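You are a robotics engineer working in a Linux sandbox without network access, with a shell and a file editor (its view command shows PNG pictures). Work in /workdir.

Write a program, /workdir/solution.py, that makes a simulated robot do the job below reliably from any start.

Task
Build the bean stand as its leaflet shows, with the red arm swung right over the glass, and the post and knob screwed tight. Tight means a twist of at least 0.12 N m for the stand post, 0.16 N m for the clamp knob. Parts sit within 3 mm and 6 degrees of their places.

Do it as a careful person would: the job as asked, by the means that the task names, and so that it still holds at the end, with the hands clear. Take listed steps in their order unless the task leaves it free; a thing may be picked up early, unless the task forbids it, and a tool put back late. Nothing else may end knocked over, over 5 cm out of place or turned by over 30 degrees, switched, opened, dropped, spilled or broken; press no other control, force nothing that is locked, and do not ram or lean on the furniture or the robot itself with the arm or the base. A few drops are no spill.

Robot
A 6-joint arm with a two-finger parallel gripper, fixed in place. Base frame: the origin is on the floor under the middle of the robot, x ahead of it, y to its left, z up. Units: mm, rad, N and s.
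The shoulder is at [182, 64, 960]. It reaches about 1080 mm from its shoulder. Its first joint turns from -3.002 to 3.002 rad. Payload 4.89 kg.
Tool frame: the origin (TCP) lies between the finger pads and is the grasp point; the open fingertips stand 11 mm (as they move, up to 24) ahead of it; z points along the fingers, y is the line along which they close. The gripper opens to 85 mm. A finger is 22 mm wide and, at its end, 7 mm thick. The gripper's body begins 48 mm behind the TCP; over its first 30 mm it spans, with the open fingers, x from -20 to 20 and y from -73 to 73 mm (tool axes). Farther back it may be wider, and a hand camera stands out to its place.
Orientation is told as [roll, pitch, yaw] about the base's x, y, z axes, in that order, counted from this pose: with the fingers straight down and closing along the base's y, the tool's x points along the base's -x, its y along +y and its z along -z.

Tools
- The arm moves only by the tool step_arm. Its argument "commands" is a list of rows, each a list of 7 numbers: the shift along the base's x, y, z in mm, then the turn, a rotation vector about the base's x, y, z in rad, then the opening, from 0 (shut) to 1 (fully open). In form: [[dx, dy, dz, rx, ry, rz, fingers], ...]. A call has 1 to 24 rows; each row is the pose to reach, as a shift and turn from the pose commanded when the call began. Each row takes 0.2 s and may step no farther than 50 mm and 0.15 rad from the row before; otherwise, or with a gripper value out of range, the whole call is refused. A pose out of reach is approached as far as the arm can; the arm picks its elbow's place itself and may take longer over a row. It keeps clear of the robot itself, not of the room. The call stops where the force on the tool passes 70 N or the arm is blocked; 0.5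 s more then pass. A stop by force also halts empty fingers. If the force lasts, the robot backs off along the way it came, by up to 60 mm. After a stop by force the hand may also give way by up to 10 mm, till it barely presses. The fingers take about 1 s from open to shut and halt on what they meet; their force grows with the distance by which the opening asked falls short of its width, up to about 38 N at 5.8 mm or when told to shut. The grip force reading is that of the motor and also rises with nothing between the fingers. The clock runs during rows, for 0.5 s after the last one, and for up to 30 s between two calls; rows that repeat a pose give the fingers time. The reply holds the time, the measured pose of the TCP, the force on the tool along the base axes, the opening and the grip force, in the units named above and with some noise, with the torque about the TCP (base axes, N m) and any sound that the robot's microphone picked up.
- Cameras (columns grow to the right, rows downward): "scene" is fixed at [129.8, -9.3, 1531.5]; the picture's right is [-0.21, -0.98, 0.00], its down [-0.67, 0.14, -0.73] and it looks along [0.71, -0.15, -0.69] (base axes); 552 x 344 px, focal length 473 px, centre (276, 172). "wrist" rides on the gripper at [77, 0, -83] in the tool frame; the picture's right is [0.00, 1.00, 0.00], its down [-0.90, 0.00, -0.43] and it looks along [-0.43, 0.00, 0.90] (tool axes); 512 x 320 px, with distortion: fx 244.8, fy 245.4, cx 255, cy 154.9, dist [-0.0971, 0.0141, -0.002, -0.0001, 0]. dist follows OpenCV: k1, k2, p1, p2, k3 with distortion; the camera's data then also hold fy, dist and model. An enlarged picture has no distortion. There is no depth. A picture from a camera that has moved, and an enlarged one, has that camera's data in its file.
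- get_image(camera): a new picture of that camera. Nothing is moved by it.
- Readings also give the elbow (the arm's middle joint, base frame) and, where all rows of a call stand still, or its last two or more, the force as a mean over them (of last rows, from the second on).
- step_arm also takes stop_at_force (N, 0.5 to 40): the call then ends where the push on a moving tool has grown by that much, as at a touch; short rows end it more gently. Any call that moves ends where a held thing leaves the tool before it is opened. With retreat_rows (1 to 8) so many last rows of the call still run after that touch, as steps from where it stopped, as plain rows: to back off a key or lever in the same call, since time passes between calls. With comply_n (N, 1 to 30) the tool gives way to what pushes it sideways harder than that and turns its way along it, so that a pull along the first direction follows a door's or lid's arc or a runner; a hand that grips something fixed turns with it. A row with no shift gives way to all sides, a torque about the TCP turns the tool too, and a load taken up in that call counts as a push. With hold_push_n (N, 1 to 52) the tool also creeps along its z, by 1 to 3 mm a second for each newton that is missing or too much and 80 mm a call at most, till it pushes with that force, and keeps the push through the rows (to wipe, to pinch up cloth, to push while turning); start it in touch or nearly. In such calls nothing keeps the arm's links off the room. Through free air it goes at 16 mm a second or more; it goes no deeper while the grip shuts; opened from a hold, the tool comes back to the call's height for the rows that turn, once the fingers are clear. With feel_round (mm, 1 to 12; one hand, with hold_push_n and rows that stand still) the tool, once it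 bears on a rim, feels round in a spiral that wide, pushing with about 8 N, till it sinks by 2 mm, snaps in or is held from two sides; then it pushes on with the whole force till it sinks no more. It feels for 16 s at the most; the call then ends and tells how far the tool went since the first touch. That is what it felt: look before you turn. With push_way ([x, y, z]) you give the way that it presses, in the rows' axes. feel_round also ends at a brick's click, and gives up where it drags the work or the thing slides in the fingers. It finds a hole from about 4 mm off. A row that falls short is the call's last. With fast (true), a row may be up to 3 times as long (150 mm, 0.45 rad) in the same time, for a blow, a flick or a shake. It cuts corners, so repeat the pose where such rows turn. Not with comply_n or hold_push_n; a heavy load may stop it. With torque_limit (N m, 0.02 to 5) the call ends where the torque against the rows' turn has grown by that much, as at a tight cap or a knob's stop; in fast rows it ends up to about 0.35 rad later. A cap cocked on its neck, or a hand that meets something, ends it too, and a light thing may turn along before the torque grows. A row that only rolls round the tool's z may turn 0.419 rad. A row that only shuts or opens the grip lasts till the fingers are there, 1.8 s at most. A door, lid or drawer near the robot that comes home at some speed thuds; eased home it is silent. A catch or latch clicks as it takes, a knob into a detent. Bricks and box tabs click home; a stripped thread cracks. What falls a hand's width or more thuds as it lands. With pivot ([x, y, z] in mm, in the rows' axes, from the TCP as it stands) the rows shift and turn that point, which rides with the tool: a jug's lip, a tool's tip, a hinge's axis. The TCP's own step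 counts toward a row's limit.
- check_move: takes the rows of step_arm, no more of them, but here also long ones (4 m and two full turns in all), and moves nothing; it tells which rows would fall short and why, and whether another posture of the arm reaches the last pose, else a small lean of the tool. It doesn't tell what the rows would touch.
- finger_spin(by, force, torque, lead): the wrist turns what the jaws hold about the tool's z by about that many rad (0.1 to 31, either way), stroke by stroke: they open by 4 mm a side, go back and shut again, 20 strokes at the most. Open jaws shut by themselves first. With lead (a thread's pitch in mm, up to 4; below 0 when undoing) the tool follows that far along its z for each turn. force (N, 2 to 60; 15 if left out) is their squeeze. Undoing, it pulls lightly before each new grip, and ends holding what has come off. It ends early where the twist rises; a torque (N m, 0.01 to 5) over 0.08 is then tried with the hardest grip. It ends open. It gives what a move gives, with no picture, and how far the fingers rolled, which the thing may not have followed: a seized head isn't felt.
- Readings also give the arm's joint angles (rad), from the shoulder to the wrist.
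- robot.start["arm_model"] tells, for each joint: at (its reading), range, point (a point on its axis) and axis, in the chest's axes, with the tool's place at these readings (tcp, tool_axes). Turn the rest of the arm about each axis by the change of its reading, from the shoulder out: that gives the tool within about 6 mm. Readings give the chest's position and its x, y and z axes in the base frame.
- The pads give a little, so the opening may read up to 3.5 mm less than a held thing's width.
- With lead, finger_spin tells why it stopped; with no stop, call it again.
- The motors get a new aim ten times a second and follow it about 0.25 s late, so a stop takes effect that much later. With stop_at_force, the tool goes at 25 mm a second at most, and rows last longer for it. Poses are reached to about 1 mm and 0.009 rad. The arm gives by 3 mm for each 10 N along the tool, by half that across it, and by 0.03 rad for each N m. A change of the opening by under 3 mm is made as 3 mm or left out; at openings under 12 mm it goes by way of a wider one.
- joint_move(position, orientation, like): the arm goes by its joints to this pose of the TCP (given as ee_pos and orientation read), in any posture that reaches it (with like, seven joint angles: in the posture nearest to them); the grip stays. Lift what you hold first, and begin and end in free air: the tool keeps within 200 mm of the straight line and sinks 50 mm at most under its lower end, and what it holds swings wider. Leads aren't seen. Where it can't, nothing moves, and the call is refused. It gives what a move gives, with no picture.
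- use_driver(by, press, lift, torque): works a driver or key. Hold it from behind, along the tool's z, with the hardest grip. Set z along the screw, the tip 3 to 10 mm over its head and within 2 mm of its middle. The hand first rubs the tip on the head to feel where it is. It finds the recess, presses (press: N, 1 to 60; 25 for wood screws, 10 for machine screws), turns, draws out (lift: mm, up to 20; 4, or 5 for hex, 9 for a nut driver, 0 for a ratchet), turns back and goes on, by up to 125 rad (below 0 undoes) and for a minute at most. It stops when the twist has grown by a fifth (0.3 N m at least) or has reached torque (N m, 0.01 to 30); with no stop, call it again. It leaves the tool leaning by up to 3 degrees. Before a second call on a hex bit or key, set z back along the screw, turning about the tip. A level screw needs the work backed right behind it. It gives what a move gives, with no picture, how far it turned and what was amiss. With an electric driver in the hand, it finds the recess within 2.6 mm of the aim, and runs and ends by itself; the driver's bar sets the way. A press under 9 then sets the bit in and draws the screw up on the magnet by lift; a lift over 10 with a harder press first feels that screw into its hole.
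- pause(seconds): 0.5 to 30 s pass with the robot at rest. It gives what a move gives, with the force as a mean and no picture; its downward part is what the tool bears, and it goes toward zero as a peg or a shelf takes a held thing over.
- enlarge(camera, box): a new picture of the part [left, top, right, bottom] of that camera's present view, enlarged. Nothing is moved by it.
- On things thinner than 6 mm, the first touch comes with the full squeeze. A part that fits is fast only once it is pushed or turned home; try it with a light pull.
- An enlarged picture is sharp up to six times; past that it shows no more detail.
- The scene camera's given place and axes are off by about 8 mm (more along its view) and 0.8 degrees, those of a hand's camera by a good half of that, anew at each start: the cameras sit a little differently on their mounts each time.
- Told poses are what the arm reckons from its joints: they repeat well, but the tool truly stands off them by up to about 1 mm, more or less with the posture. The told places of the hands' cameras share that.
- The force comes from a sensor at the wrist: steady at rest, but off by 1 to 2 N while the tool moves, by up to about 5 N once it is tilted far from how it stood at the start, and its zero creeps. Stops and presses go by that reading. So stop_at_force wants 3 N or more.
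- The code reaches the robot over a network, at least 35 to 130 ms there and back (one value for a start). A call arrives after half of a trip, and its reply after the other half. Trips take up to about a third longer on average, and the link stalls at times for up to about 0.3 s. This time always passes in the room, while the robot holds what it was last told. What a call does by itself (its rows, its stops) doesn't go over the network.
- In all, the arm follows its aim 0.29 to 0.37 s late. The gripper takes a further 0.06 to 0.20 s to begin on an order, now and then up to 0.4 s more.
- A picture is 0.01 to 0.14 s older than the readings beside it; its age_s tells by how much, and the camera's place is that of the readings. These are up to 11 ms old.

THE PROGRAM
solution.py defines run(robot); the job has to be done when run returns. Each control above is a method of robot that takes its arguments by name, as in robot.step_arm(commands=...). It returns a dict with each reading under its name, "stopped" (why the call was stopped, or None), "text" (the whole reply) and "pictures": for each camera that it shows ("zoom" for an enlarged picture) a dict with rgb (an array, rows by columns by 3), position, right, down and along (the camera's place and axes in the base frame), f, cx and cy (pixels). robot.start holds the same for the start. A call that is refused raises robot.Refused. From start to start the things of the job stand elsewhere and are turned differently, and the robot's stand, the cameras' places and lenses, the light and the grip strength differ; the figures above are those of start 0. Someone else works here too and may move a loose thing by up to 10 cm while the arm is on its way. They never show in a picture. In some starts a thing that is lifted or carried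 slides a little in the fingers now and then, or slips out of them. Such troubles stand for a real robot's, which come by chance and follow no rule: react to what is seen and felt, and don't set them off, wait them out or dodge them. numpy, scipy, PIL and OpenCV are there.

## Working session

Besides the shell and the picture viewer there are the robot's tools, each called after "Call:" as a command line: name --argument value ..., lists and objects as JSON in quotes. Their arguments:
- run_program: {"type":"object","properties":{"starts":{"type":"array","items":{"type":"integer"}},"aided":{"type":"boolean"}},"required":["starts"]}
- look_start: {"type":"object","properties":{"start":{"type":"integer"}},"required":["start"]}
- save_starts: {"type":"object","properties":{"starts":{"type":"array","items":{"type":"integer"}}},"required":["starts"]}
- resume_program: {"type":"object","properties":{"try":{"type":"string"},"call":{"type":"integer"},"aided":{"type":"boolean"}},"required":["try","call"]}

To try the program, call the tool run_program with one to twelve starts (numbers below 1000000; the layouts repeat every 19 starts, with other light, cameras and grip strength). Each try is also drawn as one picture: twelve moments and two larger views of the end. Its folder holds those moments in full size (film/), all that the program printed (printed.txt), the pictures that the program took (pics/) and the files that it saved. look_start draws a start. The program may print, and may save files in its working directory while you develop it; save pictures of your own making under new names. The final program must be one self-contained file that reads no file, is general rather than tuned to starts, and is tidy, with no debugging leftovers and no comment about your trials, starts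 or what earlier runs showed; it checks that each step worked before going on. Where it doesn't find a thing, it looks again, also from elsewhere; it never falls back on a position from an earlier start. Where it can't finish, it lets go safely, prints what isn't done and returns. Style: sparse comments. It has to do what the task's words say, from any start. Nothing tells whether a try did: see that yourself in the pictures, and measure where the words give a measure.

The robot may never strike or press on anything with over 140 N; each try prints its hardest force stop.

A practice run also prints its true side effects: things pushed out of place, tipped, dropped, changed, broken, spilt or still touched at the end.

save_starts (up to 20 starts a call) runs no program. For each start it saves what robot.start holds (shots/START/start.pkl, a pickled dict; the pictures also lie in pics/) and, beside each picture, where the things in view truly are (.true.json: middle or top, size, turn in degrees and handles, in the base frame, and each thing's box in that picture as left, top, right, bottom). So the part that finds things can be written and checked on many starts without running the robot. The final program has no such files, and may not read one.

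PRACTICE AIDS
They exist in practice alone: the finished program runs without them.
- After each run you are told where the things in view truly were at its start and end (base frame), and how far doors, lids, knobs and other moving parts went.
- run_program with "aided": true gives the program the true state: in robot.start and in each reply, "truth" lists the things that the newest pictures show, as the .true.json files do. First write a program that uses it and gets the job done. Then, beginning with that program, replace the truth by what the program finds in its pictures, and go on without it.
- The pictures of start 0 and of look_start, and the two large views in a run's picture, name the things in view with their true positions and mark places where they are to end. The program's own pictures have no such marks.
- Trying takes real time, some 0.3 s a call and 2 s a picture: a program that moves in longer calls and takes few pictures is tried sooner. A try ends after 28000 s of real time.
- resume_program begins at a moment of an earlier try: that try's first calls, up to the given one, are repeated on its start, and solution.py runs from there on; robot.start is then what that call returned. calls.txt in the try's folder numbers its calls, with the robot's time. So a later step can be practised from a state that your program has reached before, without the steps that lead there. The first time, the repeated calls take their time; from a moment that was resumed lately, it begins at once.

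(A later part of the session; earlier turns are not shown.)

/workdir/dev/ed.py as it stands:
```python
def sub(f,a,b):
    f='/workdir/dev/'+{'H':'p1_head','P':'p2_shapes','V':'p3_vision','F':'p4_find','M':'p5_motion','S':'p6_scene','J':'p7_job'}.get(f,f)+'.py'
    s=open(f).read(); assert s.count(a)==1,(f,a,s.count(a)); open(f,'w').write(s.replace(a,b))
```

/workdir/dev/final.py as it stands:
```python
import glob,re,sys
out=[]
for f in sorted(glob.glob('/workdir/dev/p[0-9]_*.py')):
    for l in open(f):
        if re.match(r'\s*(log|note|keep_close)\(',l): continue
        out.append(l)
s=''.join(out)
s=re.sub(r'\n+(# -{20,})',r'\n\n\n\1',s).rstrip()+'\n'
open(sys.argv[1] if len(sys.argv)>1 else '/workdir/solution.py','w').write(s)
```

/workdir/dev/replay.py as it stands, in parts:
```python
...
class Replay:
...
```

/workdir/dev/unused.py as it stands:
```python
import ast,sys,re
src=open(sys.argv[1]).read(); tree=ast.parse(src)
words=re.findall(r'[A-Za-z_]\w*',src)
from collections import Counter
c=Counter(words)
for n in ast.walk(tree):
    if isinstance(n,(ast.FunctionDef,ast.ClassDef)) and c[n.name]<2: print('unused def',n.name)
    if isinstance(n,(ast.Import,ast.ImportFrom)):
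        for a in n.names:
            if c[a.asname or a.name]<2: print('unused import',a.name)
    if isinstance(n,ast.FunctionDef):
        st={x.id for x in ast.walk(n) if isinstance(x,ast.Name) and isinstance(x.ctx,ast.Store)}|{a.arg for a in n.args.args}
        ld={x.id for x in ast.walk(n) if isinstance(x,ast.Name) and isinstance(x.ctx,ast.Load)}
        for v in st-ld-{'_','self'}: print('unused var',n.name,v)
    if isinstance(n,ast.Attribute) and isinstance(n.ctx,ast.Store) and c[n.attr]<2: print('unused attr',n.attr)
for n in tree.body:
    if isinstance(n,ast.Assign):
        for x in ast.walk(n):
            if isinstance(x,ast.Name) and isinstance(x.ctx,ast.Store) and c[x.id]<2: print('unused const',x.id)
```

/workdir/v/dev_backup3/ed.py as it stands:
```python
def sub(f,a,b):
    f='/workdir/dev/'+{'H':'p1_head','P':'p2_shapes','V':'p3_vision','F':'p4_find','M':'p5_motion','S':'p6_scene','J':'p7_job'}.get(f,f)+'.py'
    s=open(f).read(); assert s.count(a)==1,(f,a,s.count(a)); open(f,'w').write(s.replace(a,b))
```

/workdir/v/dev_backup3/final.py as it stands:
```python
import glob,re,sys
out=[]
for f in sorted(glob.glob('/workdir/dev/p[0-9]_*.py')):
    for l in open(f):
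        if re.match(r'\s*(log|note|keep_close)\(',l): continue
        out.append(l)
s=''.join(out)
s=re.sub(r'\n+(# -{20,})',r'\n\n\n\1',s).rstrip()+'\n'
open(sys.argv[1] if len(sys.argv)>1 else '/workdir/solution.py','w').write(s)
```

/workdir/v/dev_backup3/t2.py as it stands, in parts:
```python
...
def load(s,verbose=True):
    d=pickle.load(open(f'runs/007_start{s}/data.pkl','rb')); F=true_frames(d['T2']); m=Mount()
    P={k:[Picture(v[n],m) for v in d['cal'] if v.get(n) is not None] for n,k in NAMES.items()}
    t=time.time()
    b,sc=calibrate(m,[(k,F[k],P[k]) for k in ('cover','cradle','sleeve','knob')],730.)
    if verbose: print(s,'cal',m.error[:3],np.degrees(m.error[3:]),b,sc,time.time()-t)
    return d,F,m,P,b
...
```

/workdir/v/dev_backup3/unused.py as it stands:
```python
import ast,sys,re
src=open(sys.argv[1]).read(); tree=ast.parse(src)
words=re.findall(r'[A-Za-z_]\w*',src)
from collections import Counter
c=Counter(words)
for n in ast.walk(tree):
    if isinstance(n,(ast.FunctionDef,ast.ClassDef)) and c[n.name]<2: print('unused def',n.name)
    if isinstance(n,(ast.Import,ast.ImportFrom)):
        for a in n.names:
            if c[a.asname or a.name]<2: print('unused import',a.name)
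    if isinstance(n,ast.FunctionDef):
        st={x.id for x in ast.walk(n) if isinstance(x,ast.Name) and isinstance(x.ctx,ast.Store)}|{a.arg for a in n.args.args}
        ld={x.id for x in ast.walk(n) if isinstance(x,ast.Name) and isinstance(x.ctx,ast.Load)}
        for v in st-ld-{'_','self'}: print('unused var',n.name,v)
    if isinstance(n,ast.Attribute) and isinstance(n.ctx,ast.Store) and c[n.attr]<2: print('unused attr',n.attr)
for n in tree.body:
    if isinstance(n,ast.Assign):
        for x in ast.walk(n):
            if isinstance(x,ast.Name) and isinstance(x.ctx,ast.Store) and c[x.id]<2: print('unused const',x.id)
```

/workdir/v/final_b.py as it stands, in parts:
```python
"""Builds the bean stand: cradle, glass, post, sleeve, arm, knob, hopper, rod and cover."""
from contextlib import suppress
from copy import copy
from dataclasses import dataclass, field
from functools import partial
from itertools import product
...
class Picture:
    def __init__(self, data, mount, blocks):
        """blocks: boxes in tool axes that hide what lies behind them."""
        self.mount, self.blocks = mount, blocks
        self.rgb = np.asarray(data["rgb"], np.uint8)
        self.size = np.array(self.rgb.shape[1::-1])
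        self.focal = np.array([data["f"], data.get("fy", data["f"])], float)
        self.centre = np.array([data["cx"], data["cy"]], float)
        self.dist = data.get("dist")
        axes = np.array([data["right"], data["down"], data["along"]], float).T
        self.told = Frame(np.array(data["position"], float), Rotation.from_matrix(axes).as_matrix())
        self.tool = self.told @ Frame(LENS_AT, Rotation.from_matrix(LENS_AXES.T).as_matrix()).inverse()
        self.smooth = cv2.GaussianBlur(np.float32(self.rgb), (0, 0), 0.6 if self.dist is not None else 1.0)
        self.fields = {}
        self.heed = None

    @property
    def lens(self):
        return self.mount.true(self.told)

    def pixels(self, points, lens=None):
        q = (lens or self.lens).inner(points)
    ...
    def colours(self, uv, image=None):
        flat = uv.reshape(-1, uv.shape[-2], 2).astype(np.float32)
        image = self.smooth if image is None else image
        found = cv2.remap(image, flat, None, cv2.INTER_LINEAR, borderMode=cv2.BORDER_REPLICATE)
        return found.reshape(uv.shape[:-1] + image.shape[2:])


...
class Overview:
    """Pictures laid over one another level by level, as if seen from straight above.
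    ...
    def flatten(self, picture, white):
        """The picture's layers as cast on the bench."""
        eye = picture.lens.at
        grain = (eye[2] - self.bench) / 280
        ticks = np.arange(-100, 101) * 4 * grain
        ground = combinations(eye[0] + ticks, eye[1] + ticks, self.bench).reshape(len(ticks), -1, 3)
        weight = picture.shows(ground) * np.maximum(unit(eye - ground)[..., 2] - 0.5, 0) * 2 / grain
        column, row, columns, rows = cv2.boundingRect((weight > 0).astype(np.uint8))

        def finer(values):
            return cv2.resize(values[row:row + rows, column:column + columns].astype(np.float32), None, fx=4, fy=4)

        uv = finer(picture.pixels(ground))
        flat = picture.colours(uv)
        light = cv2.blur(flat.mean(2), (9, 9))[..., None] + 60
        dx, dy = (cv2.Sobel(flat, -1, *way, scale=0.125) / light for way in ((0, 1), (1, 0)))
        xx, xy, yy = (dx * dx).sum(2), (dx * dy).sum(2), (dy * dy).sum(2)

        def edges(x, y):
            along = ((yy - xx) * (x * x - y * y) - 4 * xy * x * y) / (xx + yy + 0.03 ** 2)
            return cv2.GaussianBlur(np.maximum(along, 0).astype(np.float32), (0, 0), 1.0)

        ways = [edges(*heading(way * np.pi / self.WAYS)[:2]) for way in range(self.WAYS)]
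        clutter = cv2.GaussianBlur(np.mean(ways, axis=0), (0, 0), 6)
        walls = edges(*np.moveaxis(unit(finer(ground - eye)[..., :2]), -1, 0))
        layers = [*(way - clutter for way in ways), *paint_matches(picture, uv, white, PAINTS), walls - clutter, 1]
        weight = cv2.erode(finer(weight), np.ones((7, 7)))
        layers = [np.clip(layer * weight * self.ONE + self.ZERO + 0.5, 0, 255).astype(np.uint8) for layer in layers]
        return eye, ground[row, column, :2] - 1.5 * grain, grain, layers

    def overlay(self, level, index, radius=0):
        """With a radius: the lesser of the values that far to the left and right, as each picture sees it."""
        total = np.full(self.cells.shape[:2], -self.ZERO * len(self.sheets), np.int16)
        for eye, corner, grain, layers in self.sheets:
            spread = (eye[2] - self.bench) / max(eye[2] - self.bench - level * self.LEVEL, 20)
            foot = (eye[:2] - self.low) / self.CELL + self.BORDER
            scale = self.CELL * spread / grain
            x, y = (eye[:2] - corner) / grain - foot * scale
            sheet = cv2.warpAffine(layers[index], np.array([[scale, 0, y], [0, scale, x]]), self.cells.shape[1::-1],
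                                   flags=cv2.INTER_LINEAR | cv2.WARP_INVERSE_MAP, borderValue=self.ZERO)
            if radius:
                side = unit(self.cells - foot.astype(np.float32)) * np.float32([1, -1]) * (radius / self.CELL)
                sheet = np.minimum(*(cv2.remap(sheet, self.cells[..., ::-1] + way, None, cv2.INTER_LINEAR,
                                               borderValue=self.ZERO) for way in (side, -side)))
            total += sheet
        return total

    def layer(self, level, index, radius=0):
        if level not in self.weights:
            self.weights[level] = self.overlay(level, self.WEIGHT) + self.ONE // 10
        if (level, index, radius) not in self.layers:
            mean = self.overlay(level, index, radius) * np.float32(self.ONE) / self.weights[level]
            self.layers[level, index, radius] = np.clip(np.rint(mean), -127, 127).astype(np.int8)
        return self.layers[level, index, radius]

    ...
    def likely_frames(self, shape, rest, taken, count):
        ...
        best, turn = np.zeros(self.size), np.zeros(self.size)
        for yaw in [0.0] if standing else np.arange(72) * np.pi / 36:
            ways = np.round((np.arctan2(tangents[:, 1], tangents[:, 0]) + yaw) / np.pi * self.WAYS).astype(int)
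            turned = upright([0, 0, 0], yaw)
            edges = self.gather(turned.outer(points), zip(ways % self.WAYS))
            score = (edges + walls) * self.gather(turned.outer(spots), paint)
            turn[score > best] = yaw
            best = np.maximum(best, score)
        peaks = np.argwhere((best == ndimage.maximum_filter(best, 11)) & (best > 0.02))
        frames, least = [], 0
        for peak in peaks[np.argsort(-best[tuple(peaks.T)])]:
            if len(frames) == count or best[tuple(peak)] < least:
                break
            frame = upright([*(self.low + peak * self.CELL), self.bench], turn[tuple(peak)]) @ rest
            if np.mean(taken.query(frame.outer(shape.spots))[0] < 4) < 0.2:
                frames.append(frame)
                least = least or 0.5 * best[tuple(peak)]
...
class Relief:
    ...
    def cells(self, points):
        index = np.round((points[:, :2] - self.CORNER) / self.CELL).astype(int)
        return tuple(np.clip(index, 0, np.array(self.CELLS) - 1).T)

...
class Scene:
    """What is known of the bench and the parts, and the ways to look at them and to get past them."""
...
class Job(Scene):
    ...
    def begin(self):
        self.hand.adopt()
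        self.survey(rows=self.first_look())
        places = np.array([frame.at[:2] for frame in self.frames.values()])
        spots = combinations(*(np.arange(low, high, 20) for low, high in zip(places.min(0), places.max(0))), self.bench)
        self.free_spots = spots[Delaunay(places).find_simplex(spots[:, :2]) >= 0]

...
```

```bash
cd /workdir && grep -E "measure (arm|knob|hopper|cover)|twist|tightened|placed (arm|knob|hopper|cover)|swung|arm off" runs/054_start88/log.txt | cut -c1-190
```

```text
  twist [0.   0.02 0.03 0.01 0.02 0.02 0.03 0.12 0.16 0.16 0.17 0.23] 12 [0.0, 0.2, 0.1]
tightened post 
  [28] measure arm [763.12  38.47 730.39] 0.84 [0. 0.] [-0.48  0.26  0.25]
  [29] measure arm [762.94  38.6  730.58] 0.89 [0. 0.] [-0.18  0.13  0.19]
  [34] measure arm [877.69 115.67 846.09] 0.62 [0.55 0.12] [-0.04 -0.77  0.22]
placed arm [-0.04 -0.77  0.22] [0.55 0.12] -0.08 [  1.18  -0.71 116.01] 
  [35] measure knob [724.04 -69.63 730.15] 0.79 [0. 0.] [1.14 0.97 0.01]
  [36] measure knob [723.91 -69.9  730.27] 0.73 [0. 0.] [-0.14 -0.27  0.11]
  twist on [0.05 0.06 0.05 0.05 0.05 0.04 0.05 0.06 0.02 0.03 0.04 0.06 0.05 0.05] [0.3, 0.2, -0.4]
  twist [0.05 0.06 0.02 0.03 0.04 0.06 0.05 0.05 0.01 0.01 0.03 0.01 0.06 0.17] 22 [4.9, -2.2, -0.3]
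  [40] measure knob [877.01 116.64 869.24] 0.56 [0. 0.] [-0.24 -0.05  0.24]
placed knob [-0.24 -0.05  0.24] [0. 0.] 0.0 [  0.01  -0.87 139.16] 
  [42] measure arm [878.19 116.81 845.34] 0.72 [ 1.12 -2.08] [0.1  0.25 0.18]
arm off by 11.26 
  [43] measure arm [878.25 116.62 845.55] 0.67 [ 0.78 -2.06] [ 0.06 -0.19  0.21]
swung 11.25 [-0.3, -1.3, 0.1] 38.0
  [45] measure arm [877.97 116.46 844.59] 0.82 [ 0.91 -1.72] [-0.36  0.49  0.04]
arm off by -0.02 
  [46] measure knob [877.54 116.54 867.98] 0.62 [0. 0.] [ 0.21 -0.15 -1.34]
  twist [0.   0.22 0.25 0.29] 4 [0.4, -0.1, 0.3]
tightened knob 
  [48] measure knob [877.51 116.14 869.67] 0.53 [0. 0.] [0.81 0.41 0.57]
placed knob [0.81 0.41 0.57]
  [50] measure arm [878.12 116.4  843.42] 0.75 [ 0.64 -1.4 ] [ 0.19 -0.35 -0.17]
arm off by 4.75 
  [51] measure arm [878.03 116.3  843.37] 0.71 [ 0.48 -1.3 ] [-0.09 -0.1  -0.06]
swung 4.72 [-0.9, -0.1, 0.2] 38.0
  [53] measure arm [878.3  116.54 843.47] 0.79 [ 0.6  -1.14] [0.18 0.13 0.07]
arm off by -0.1 
  [54] measure knob [877.51 116.76 868.42] 0.57 [0. 0.] [-0.97 -0.99 -1.26]
  twist [0.   0.14 0.28] 3 [0.3, 0.3, -0.4]
tightened knob 
  [56] measure knob [877.75 116.52 869.01] 0.49 [0. 0.] [ 0.76  0.65 -0.17]
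placed knob [ 0.76  0.65 -0.17]
  [58] measure arm [878.38 116.48 843.46] 0.81 [ 0.48 -1.24] [ 0.08  0.02 -0.05]
arm off by 0.61 
  [59] measure hopper [643.78 172.75 730.4 ] 0.7 [0. 0.] [-0.32 -0.25  0.26]
  [60] measure hopper [643.79 172.88 730.4 ] 0.51 [0. 0.] [ 0.    0.12 -0.01]
  [61] measure arm [879.14 117.47 842.8 ] 0.74 [-0.65 -1.15] [ 0.76  0.99 -0.66]
  [64] measure hopper [923.94  28.64 826.07] 0.71 [ 1.03 -1.92] [0.17 0.42 0.56]
placed hopper [0.17 0.42 0.56] [ 1.03 -1.92] -0.03 [99.97 -0.26 95.85] 
  [67] measure hopper [923.7   29.46 825.84] 0.77 [ 1.15 -2.36] [-0.24  0.82 -0.22]
  [72] measure hopper [923.35  28.72 825.62] 0.84 [ 1.14 -2.19] [ 0.5   0.02 -0.11]
  [73] measure cover [ 786.54 -118.61  730.26] 0.86 [0. 0.] [ 0.44 -0.01  0.12]
  [74] measure cover [ 786.57 -118.48  730.43] 0.8 [0. 0.] [0.03 0.13 0.17]
  [75] measure hopper [923.76  29.03 825.55] 0.91 [ 0.99 -2.25] [ 0.41  0.32 -0.07]
  [79] measure cover [924.65  27.15 904.72] 0.85 [ 0.77 -1.82] [-0.46  1.21  0.44]
placed cover [-0.46  1.21  0.44] [ 0.77 -1.82] 0.0 [101.34   0.8  174.61] 
  [81] measure hopper [923.23  29.   826.09] 0.72 [ 1.34 -2.37] [-0.72 -0.37  0.63]
```

```bash
cd /workdir && for s in 3626 6044 9671 10880; do echo $s $(ls runs/060_start$s/pics | wc -l) $(ls runs/060_start$s/pics | tail -1); done
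```

```text
3626 52 057_wrist.png
6044 52 057_wrist.png
9671 52 057_wrist.png
10880 52 057_wrist.png
```

Call:
save_starts --starts '[107]'

```text
shots/107: start.pkl, pics/000_scene.true.json, pics/000_wrist.true.json
```

```bash
cd /workdir && cat > dev/t39.py <<'E'
exec(open('/workdir/dev/replay.py').read())
def log(*a): pass
def note(*a): pass
r=Replay('059_start107',107); job=Job(r)
OV=[]
_o=Scene.overview
def o(self,p):
    OV.append(_o(self,p)); return OV[-1]
Scene.overview=o
_l=Overview.likely_frames
def l(self,shape,*a):
    n=len(self.layers); t=time.process_time(); out=_l(self,shape,*a); print(shape.paint,shape.height,len(self.layers)-n,round(time.process_time()-t,1)); return out
Overview.likely_frames=l
job.begin()
for v in OV:
    print('sheets',len(v.sheets),sum(x.nbytes for s in v.sheets for x in s[3])>>20,v.sheets[0][3][0].shape,'layers',len(v.layers),sum(x.nbytes for x in v.layers.values())>>20,'weights',len(v.weights),sum(x.nbytes for x in v.weights.values())>>20,v.cells.shape)
print('fields',[len(p.fields) for p in job.first_views],sum(f.nbytes for p in job.first_views for f in p.fields.values())>>20)
E
python3 dev/t39.py; grep -n "smooth\|fields\|edge_field" dev/p*.py
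```

```text
white 85.0 41 3.2
white 85.0 24 2.1
blue 24.0 15 0.6
red 24.0 31 1.0
black 21.3 20 0.6
black 30.0 22 0.7
yellow 105.0 57 3.2
yellow 105.0 26 2.2
pale 66.0 12 1.8
steel 132.2 57 3.1
slate 23.2 37 1.6
white 85.0 41 3.1
white 85.0 24 2.5
blue 24.0 7 0.3
red 24.0 21 0.9
red 22.0 8 1.4
black 21.3 5 0.2
black 30.0 22 1.0
yellow 105.0 57 4.6
yellow 105.0 19 2.5
pale 66.0 12 2.3
steel 132.2 57 3.2
yellow 105.0 64 7.1
yellow 105.0 40 5.8
steel 132.2 63 7.6
sheets 12 77 (564, 672) layers 305 125 weights 35 28 (551, 785, 2)
sheets 12 77 (564, 672) layers 310 127 weights 35 28 (551, 785, 2)
sheets 21 136 (564, 672) layers 167 68 weights 34 28 (551, 785, 2)
fields [0, 1, 1, 2, 1, 2, 2, 2, 2, 2, 2, 2] 35
dev/p3_vision.py:29:        self.smooth = cv2.GaussianBlur(np.float32(self.rgb), (0, 0), 0.6 if self.dist is not None else 1.0)
dev/p3_vision.py:30:        self.fields = {}
dev/p3_vision.py:66:    def edge_field(self, blur):
dev/p3_vision.py:69:        if blur not in self.fields:
dev/p3_vision.py:70:            light = cv2.blur(self.smooth.mean(2), (9, 9))[..., None] + 60
dev/p3_vision.py:71:            dx, dy = (cv2.Sobel(self.smooth, -1, *way, scale=0.125) / light for way in ((1, 0), (0, 1)))
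dev/p3_vision.py:74:            self.fields[blur] = cv2.GaussianBlur(product, (0, 0), blur)
dev/p3_vision.py:75:        return self.fields[blur]
dev/p3_vision.py:81:        then = cv2.warpAffine(earlier.smooth, warp, self.smooth.shape[1::-1], borderMode=cv2.BORDER_REPLICATE)
dev/p3_vision.py:82:        now, then = np.log(self.smooth + 30), np.log(then + 30)
dev/p3_vision.py:92:        image = self.smooth if image is None else image
dev/p3_vision.py:180:    xx, xy, yy = np.moveaxis(picture.colours(uv, picture.edge_field(blur)), -1, 0)
```

```bash
cd /workdir && python3 - <<'E'
exec(open('dev/ed.py').read())
sub('H','''from contextlib import suppress
''','''import zlib
from contextlib import suppress
''')
sub('H','from functools import partial','from functools import lru_cache, partial')
sub('V','''        self.smooth = cv2.GaussianBlur(np.float32(self.rgb), (0, 0), 0.6 if self.dist is not None else 1.0)
        self.fields = {}
        self.heed = None
''','''        self.heed = None

    @property
    @lru_cache(6)
    def smooth(self):
        return cv2.GaussianBlur(np.float32(self.rgb), (0, 0), 0.6 if self.dist is not None else 1.0)
''')
sub('V','''    def edge_field(self, blur):
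        """The colour gradient's outer product, levelled so that faint and strong edges count much alike."""
        blur = max(round(blur * 4) / 4, 0.5)
        if blur not in self.fields:
            light = cv2.blur(self.smooth.mean(2), (9, 9))[..., None] + 60
            dx, dy = (cv2.Sobel(self.smooth, -1, *way, scale=0.125) / light for way in ((1, 0), (0, 1)))
            product = np.stack([(dx * dx).sum(2), (dx * dy).sum(2), (dy * dy).sum(2)], -1)
            product /= (product[..., 0] + product[..., 2])[..., None] + 0.035 ** 2
            self.fields[blur] = cv2.GaussianBlur(product, (0, 0), blur)
        return self.fields[blur]
''','''    @lru_cache(10)
    def edge_field(self, blur):
        """The colour gradient's outer product, levelled so that faint and strong edges count much alike."""
        light = cv2.blur(self.smooth.mean(2), (9, 9))[..., None] + 60
        dx, dy = (cv2.Sobel(self.smooth, -1, *way, scale=0.125) / light for way in ((1, 0), (0, 1)))
        product = np.stack([(dx * dx).sum(2), (dx * dy).sum(2), (dy * dy).sum(2)], -1)
        product /= (product[..., 0] + product[..., 2])[..., None] + 0.035 ** 2
        return cv2.GaussianBlur(product, (0, 0), blur)
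''')
sub('V','''    xx, xy, yy = np.moveaxis(picture.colours(uv, picture.edge_field(blur)), -1, 0)
''','''    xx, xy, yy = np.moveaxis(picture.colours(uv, picture.edge_field(max(round(blur * 4) / 4, 0.5))), -1, 0)
''')
sub('F','''        """The picture's layers as cast on the bench."""''','''        """The picture's layers as cast on the bench, packed to spare memory."""''')
sub('F','''        layers = [np.clip(layer * weight * self.ONE + self.ZERO + 0.5, 0, 255).astype(np.uint8) for layer in layers]
        return eye, ground[row, column, :2] - 1.5 * grain, grain, layers
''','''        layers = [np.clip(layer * weight * self.ONE + self.ZERO + 0.5, 0, 255).astype(np.uint8) for layer in layers]
        packed = [zlib.compress(layer.tobytes(), 1) for layer in layers]
        return eye, ground[row, column, :2] - 1.5 * grain, grain, weight.shape, packed
''')
sub('F','''        for eye, corner, grain, layers in self.sheets:
''','''        for eye, corner, grain, size, packed in self.sheets:
''')
sub('F','''            sheet = cv2.warpAffine(layers[index], np.array([[scale, 0, y], [0, scale, x]]), self.cells.shape[1::-1],
''','''            layer = np.frombuffer(zlib.decompress(packed[index]), np.uint8).reshape(size)
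            sheet = cv2.warpAffine(layer, np.array([[scale, 0, y], [0, scale, x]]), self.cells.shape[1::-1],
''')
sub('F','''        peaks = np.argwhere((best ==''','''        self.layers.clear()
        peaks = np.argwhere((best ==''')
E
python3 dev/t38.py v/m1.pkl; python3 - <<'E'
import pickle,numpy as np
a,b=(pickle.load(open(f'/workdir/v/m{i}.pkl','rb')) for i in (0,1))
print(np.abs(a['error']-b['error']).max(), np.array_equal(a['fx'],b['fx']), max(np.abs(a['frames'][n][0]-b['frames'][n][0]).max() for n in a['frames']))
E
```

```text
imports 87
surfaces           before 102 peak 152 after 124  cpu 4.0
bench_look         before 124 peak 126 after 126  cpu 0.0
find               before 126 peak 235 after 203  cpu 31.8
surfaces           before 203 peak 208 after 208  cpu 2.0
surfaces           before 208 peak 208 after 208  cpu 2.2
boards             before 208 peak 209 after 209  cpu 0.0
calibrate          before 209 peak 209 after 209  cpu 3.4
find               before 216 peak 250 after 215  cpu 37.1
find               before 215 peak 272 after 210  cpu 29.2
surfaces           before 210 peak 241 after 228  cpu 3.6
surfaces           before 228 peak 238 after 210  cpu 2.3
boards             before 210 peak 210 after 210  cpu 0.0
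end 211
0.0 True 0.0
```

```bash
cd /workdir && python3 dev/final.py && python3 -m py_compile solution.py && awk 'length>120' solution.py; python3 dev/unused.py solution.py; cp solution.py v/final_c.py; mkdir -p v/dev_backup7 && cp dev/p*.py v/dev_backup7/; diff v/final_b.py solution.py
```

```text
unused def __matmul__
unused var edges eye
1a2
> import zlib
5c6
< from functools import partial
---
> from functools import lru_cache, partial
313,314d313
<         self.smooth = cv2.GaussianBlur(np.float32(self.rgb), (0, 0), 0.6 if self.dist is not None else 1.0)
<         self.fields = {}
317a317,321
>     @lru_cache(6)
>     def smooth(self):
>         return cv2.GaussianBlur(np.float32(self.rgb), (0, 0), 0.6 if self.dist is not None else 1.0)
> 
>     @property
349a354
>     @lru_cache(10)
352,359c357,361
<         blur = max(round(blur * 4) / 4, 0.5)
<         if blur not in self.fields:
<             light = cv2.blur(self.smooth.mean(2), (9, 9))[..., None] + 60
<             dx, dy = (cv2.Sobel(self.smooth, -1, *way, scale=0.125) / light for way in ((1, 0), (0, 1)))
<             product = np.stack([(dx * dx).sum(2), (dx * dy).sum(2), (dy * dy).sum(2)], -1)
<             product /= (product[..., 0] + product[..., 2])[..., None] + 0.035 ** 2
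<             self.fields[blur] = cv2.GaussianBlur(product, (0, 0), blur)
<         return self.fields[blur]
---
>         light = cv2.blur(self.smooth.mean(2), (9, 9))[..., None] + 60
>         dx, dy = (cv2.Sobel(self.smooth, -1, *way, scale=0.125) / light for way in ((1, 0), (0, 1)))
>         product = np.stack([(dx * dx).sum(2), (dx * dy).sum(2), (dy * dy).sum(2)], -1)
>         product /= (product[..., 0] + product[..., 2])[..., None] + 0.035 ** 2
>         return cv2.GaussianBlur(product, (0, 0), blur)
464c466
<     xx, xy, yy = np.moveaxis(picture.colours(uv, picture.edge_field(blur)), -1, 0)
---
>     xx, xy, yy = np.moveaxis(picture.colours(uv, picture.edge_field(max(round(blur * 4) / 4, 0.5))), -1, 0)
606c608
<         """The picture's layers as cast on the bench."""
---
>         """The picture's layers as cast on the bench, packed to spare memory."""
633c635,636
<         return eye, ground[row, column, :2] - 1.5 * grain, grain, layers
---
>         packed = [zlib.compress(layer.tobytes(), 1) for layer in layers]
>         return eye, ground[row, column, :2] - 1.5 * grain, grain, weight.shape, packed
638c641
<         for eye, corner, grain, layers in self.sheets:
---
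>         for eye, corner, grain, size, packed in self.sheets:
643c646,647
<             sheet = cv2.warpAffine(layers[index], np.array([[scale, 0, y], [0, scale, x]]), self.cells.shape[1::-1],
---
>             layer = np.frombuffer(zlib.decompress(packed[index]), np.uint8).reshape(size)
>             sheet = cv2.warpAffine(layer, np.array([[scale, 0, y], [0, scale, x]]), self.cells.shape[1::-1],
689a694
>         self.layers.clear()
```

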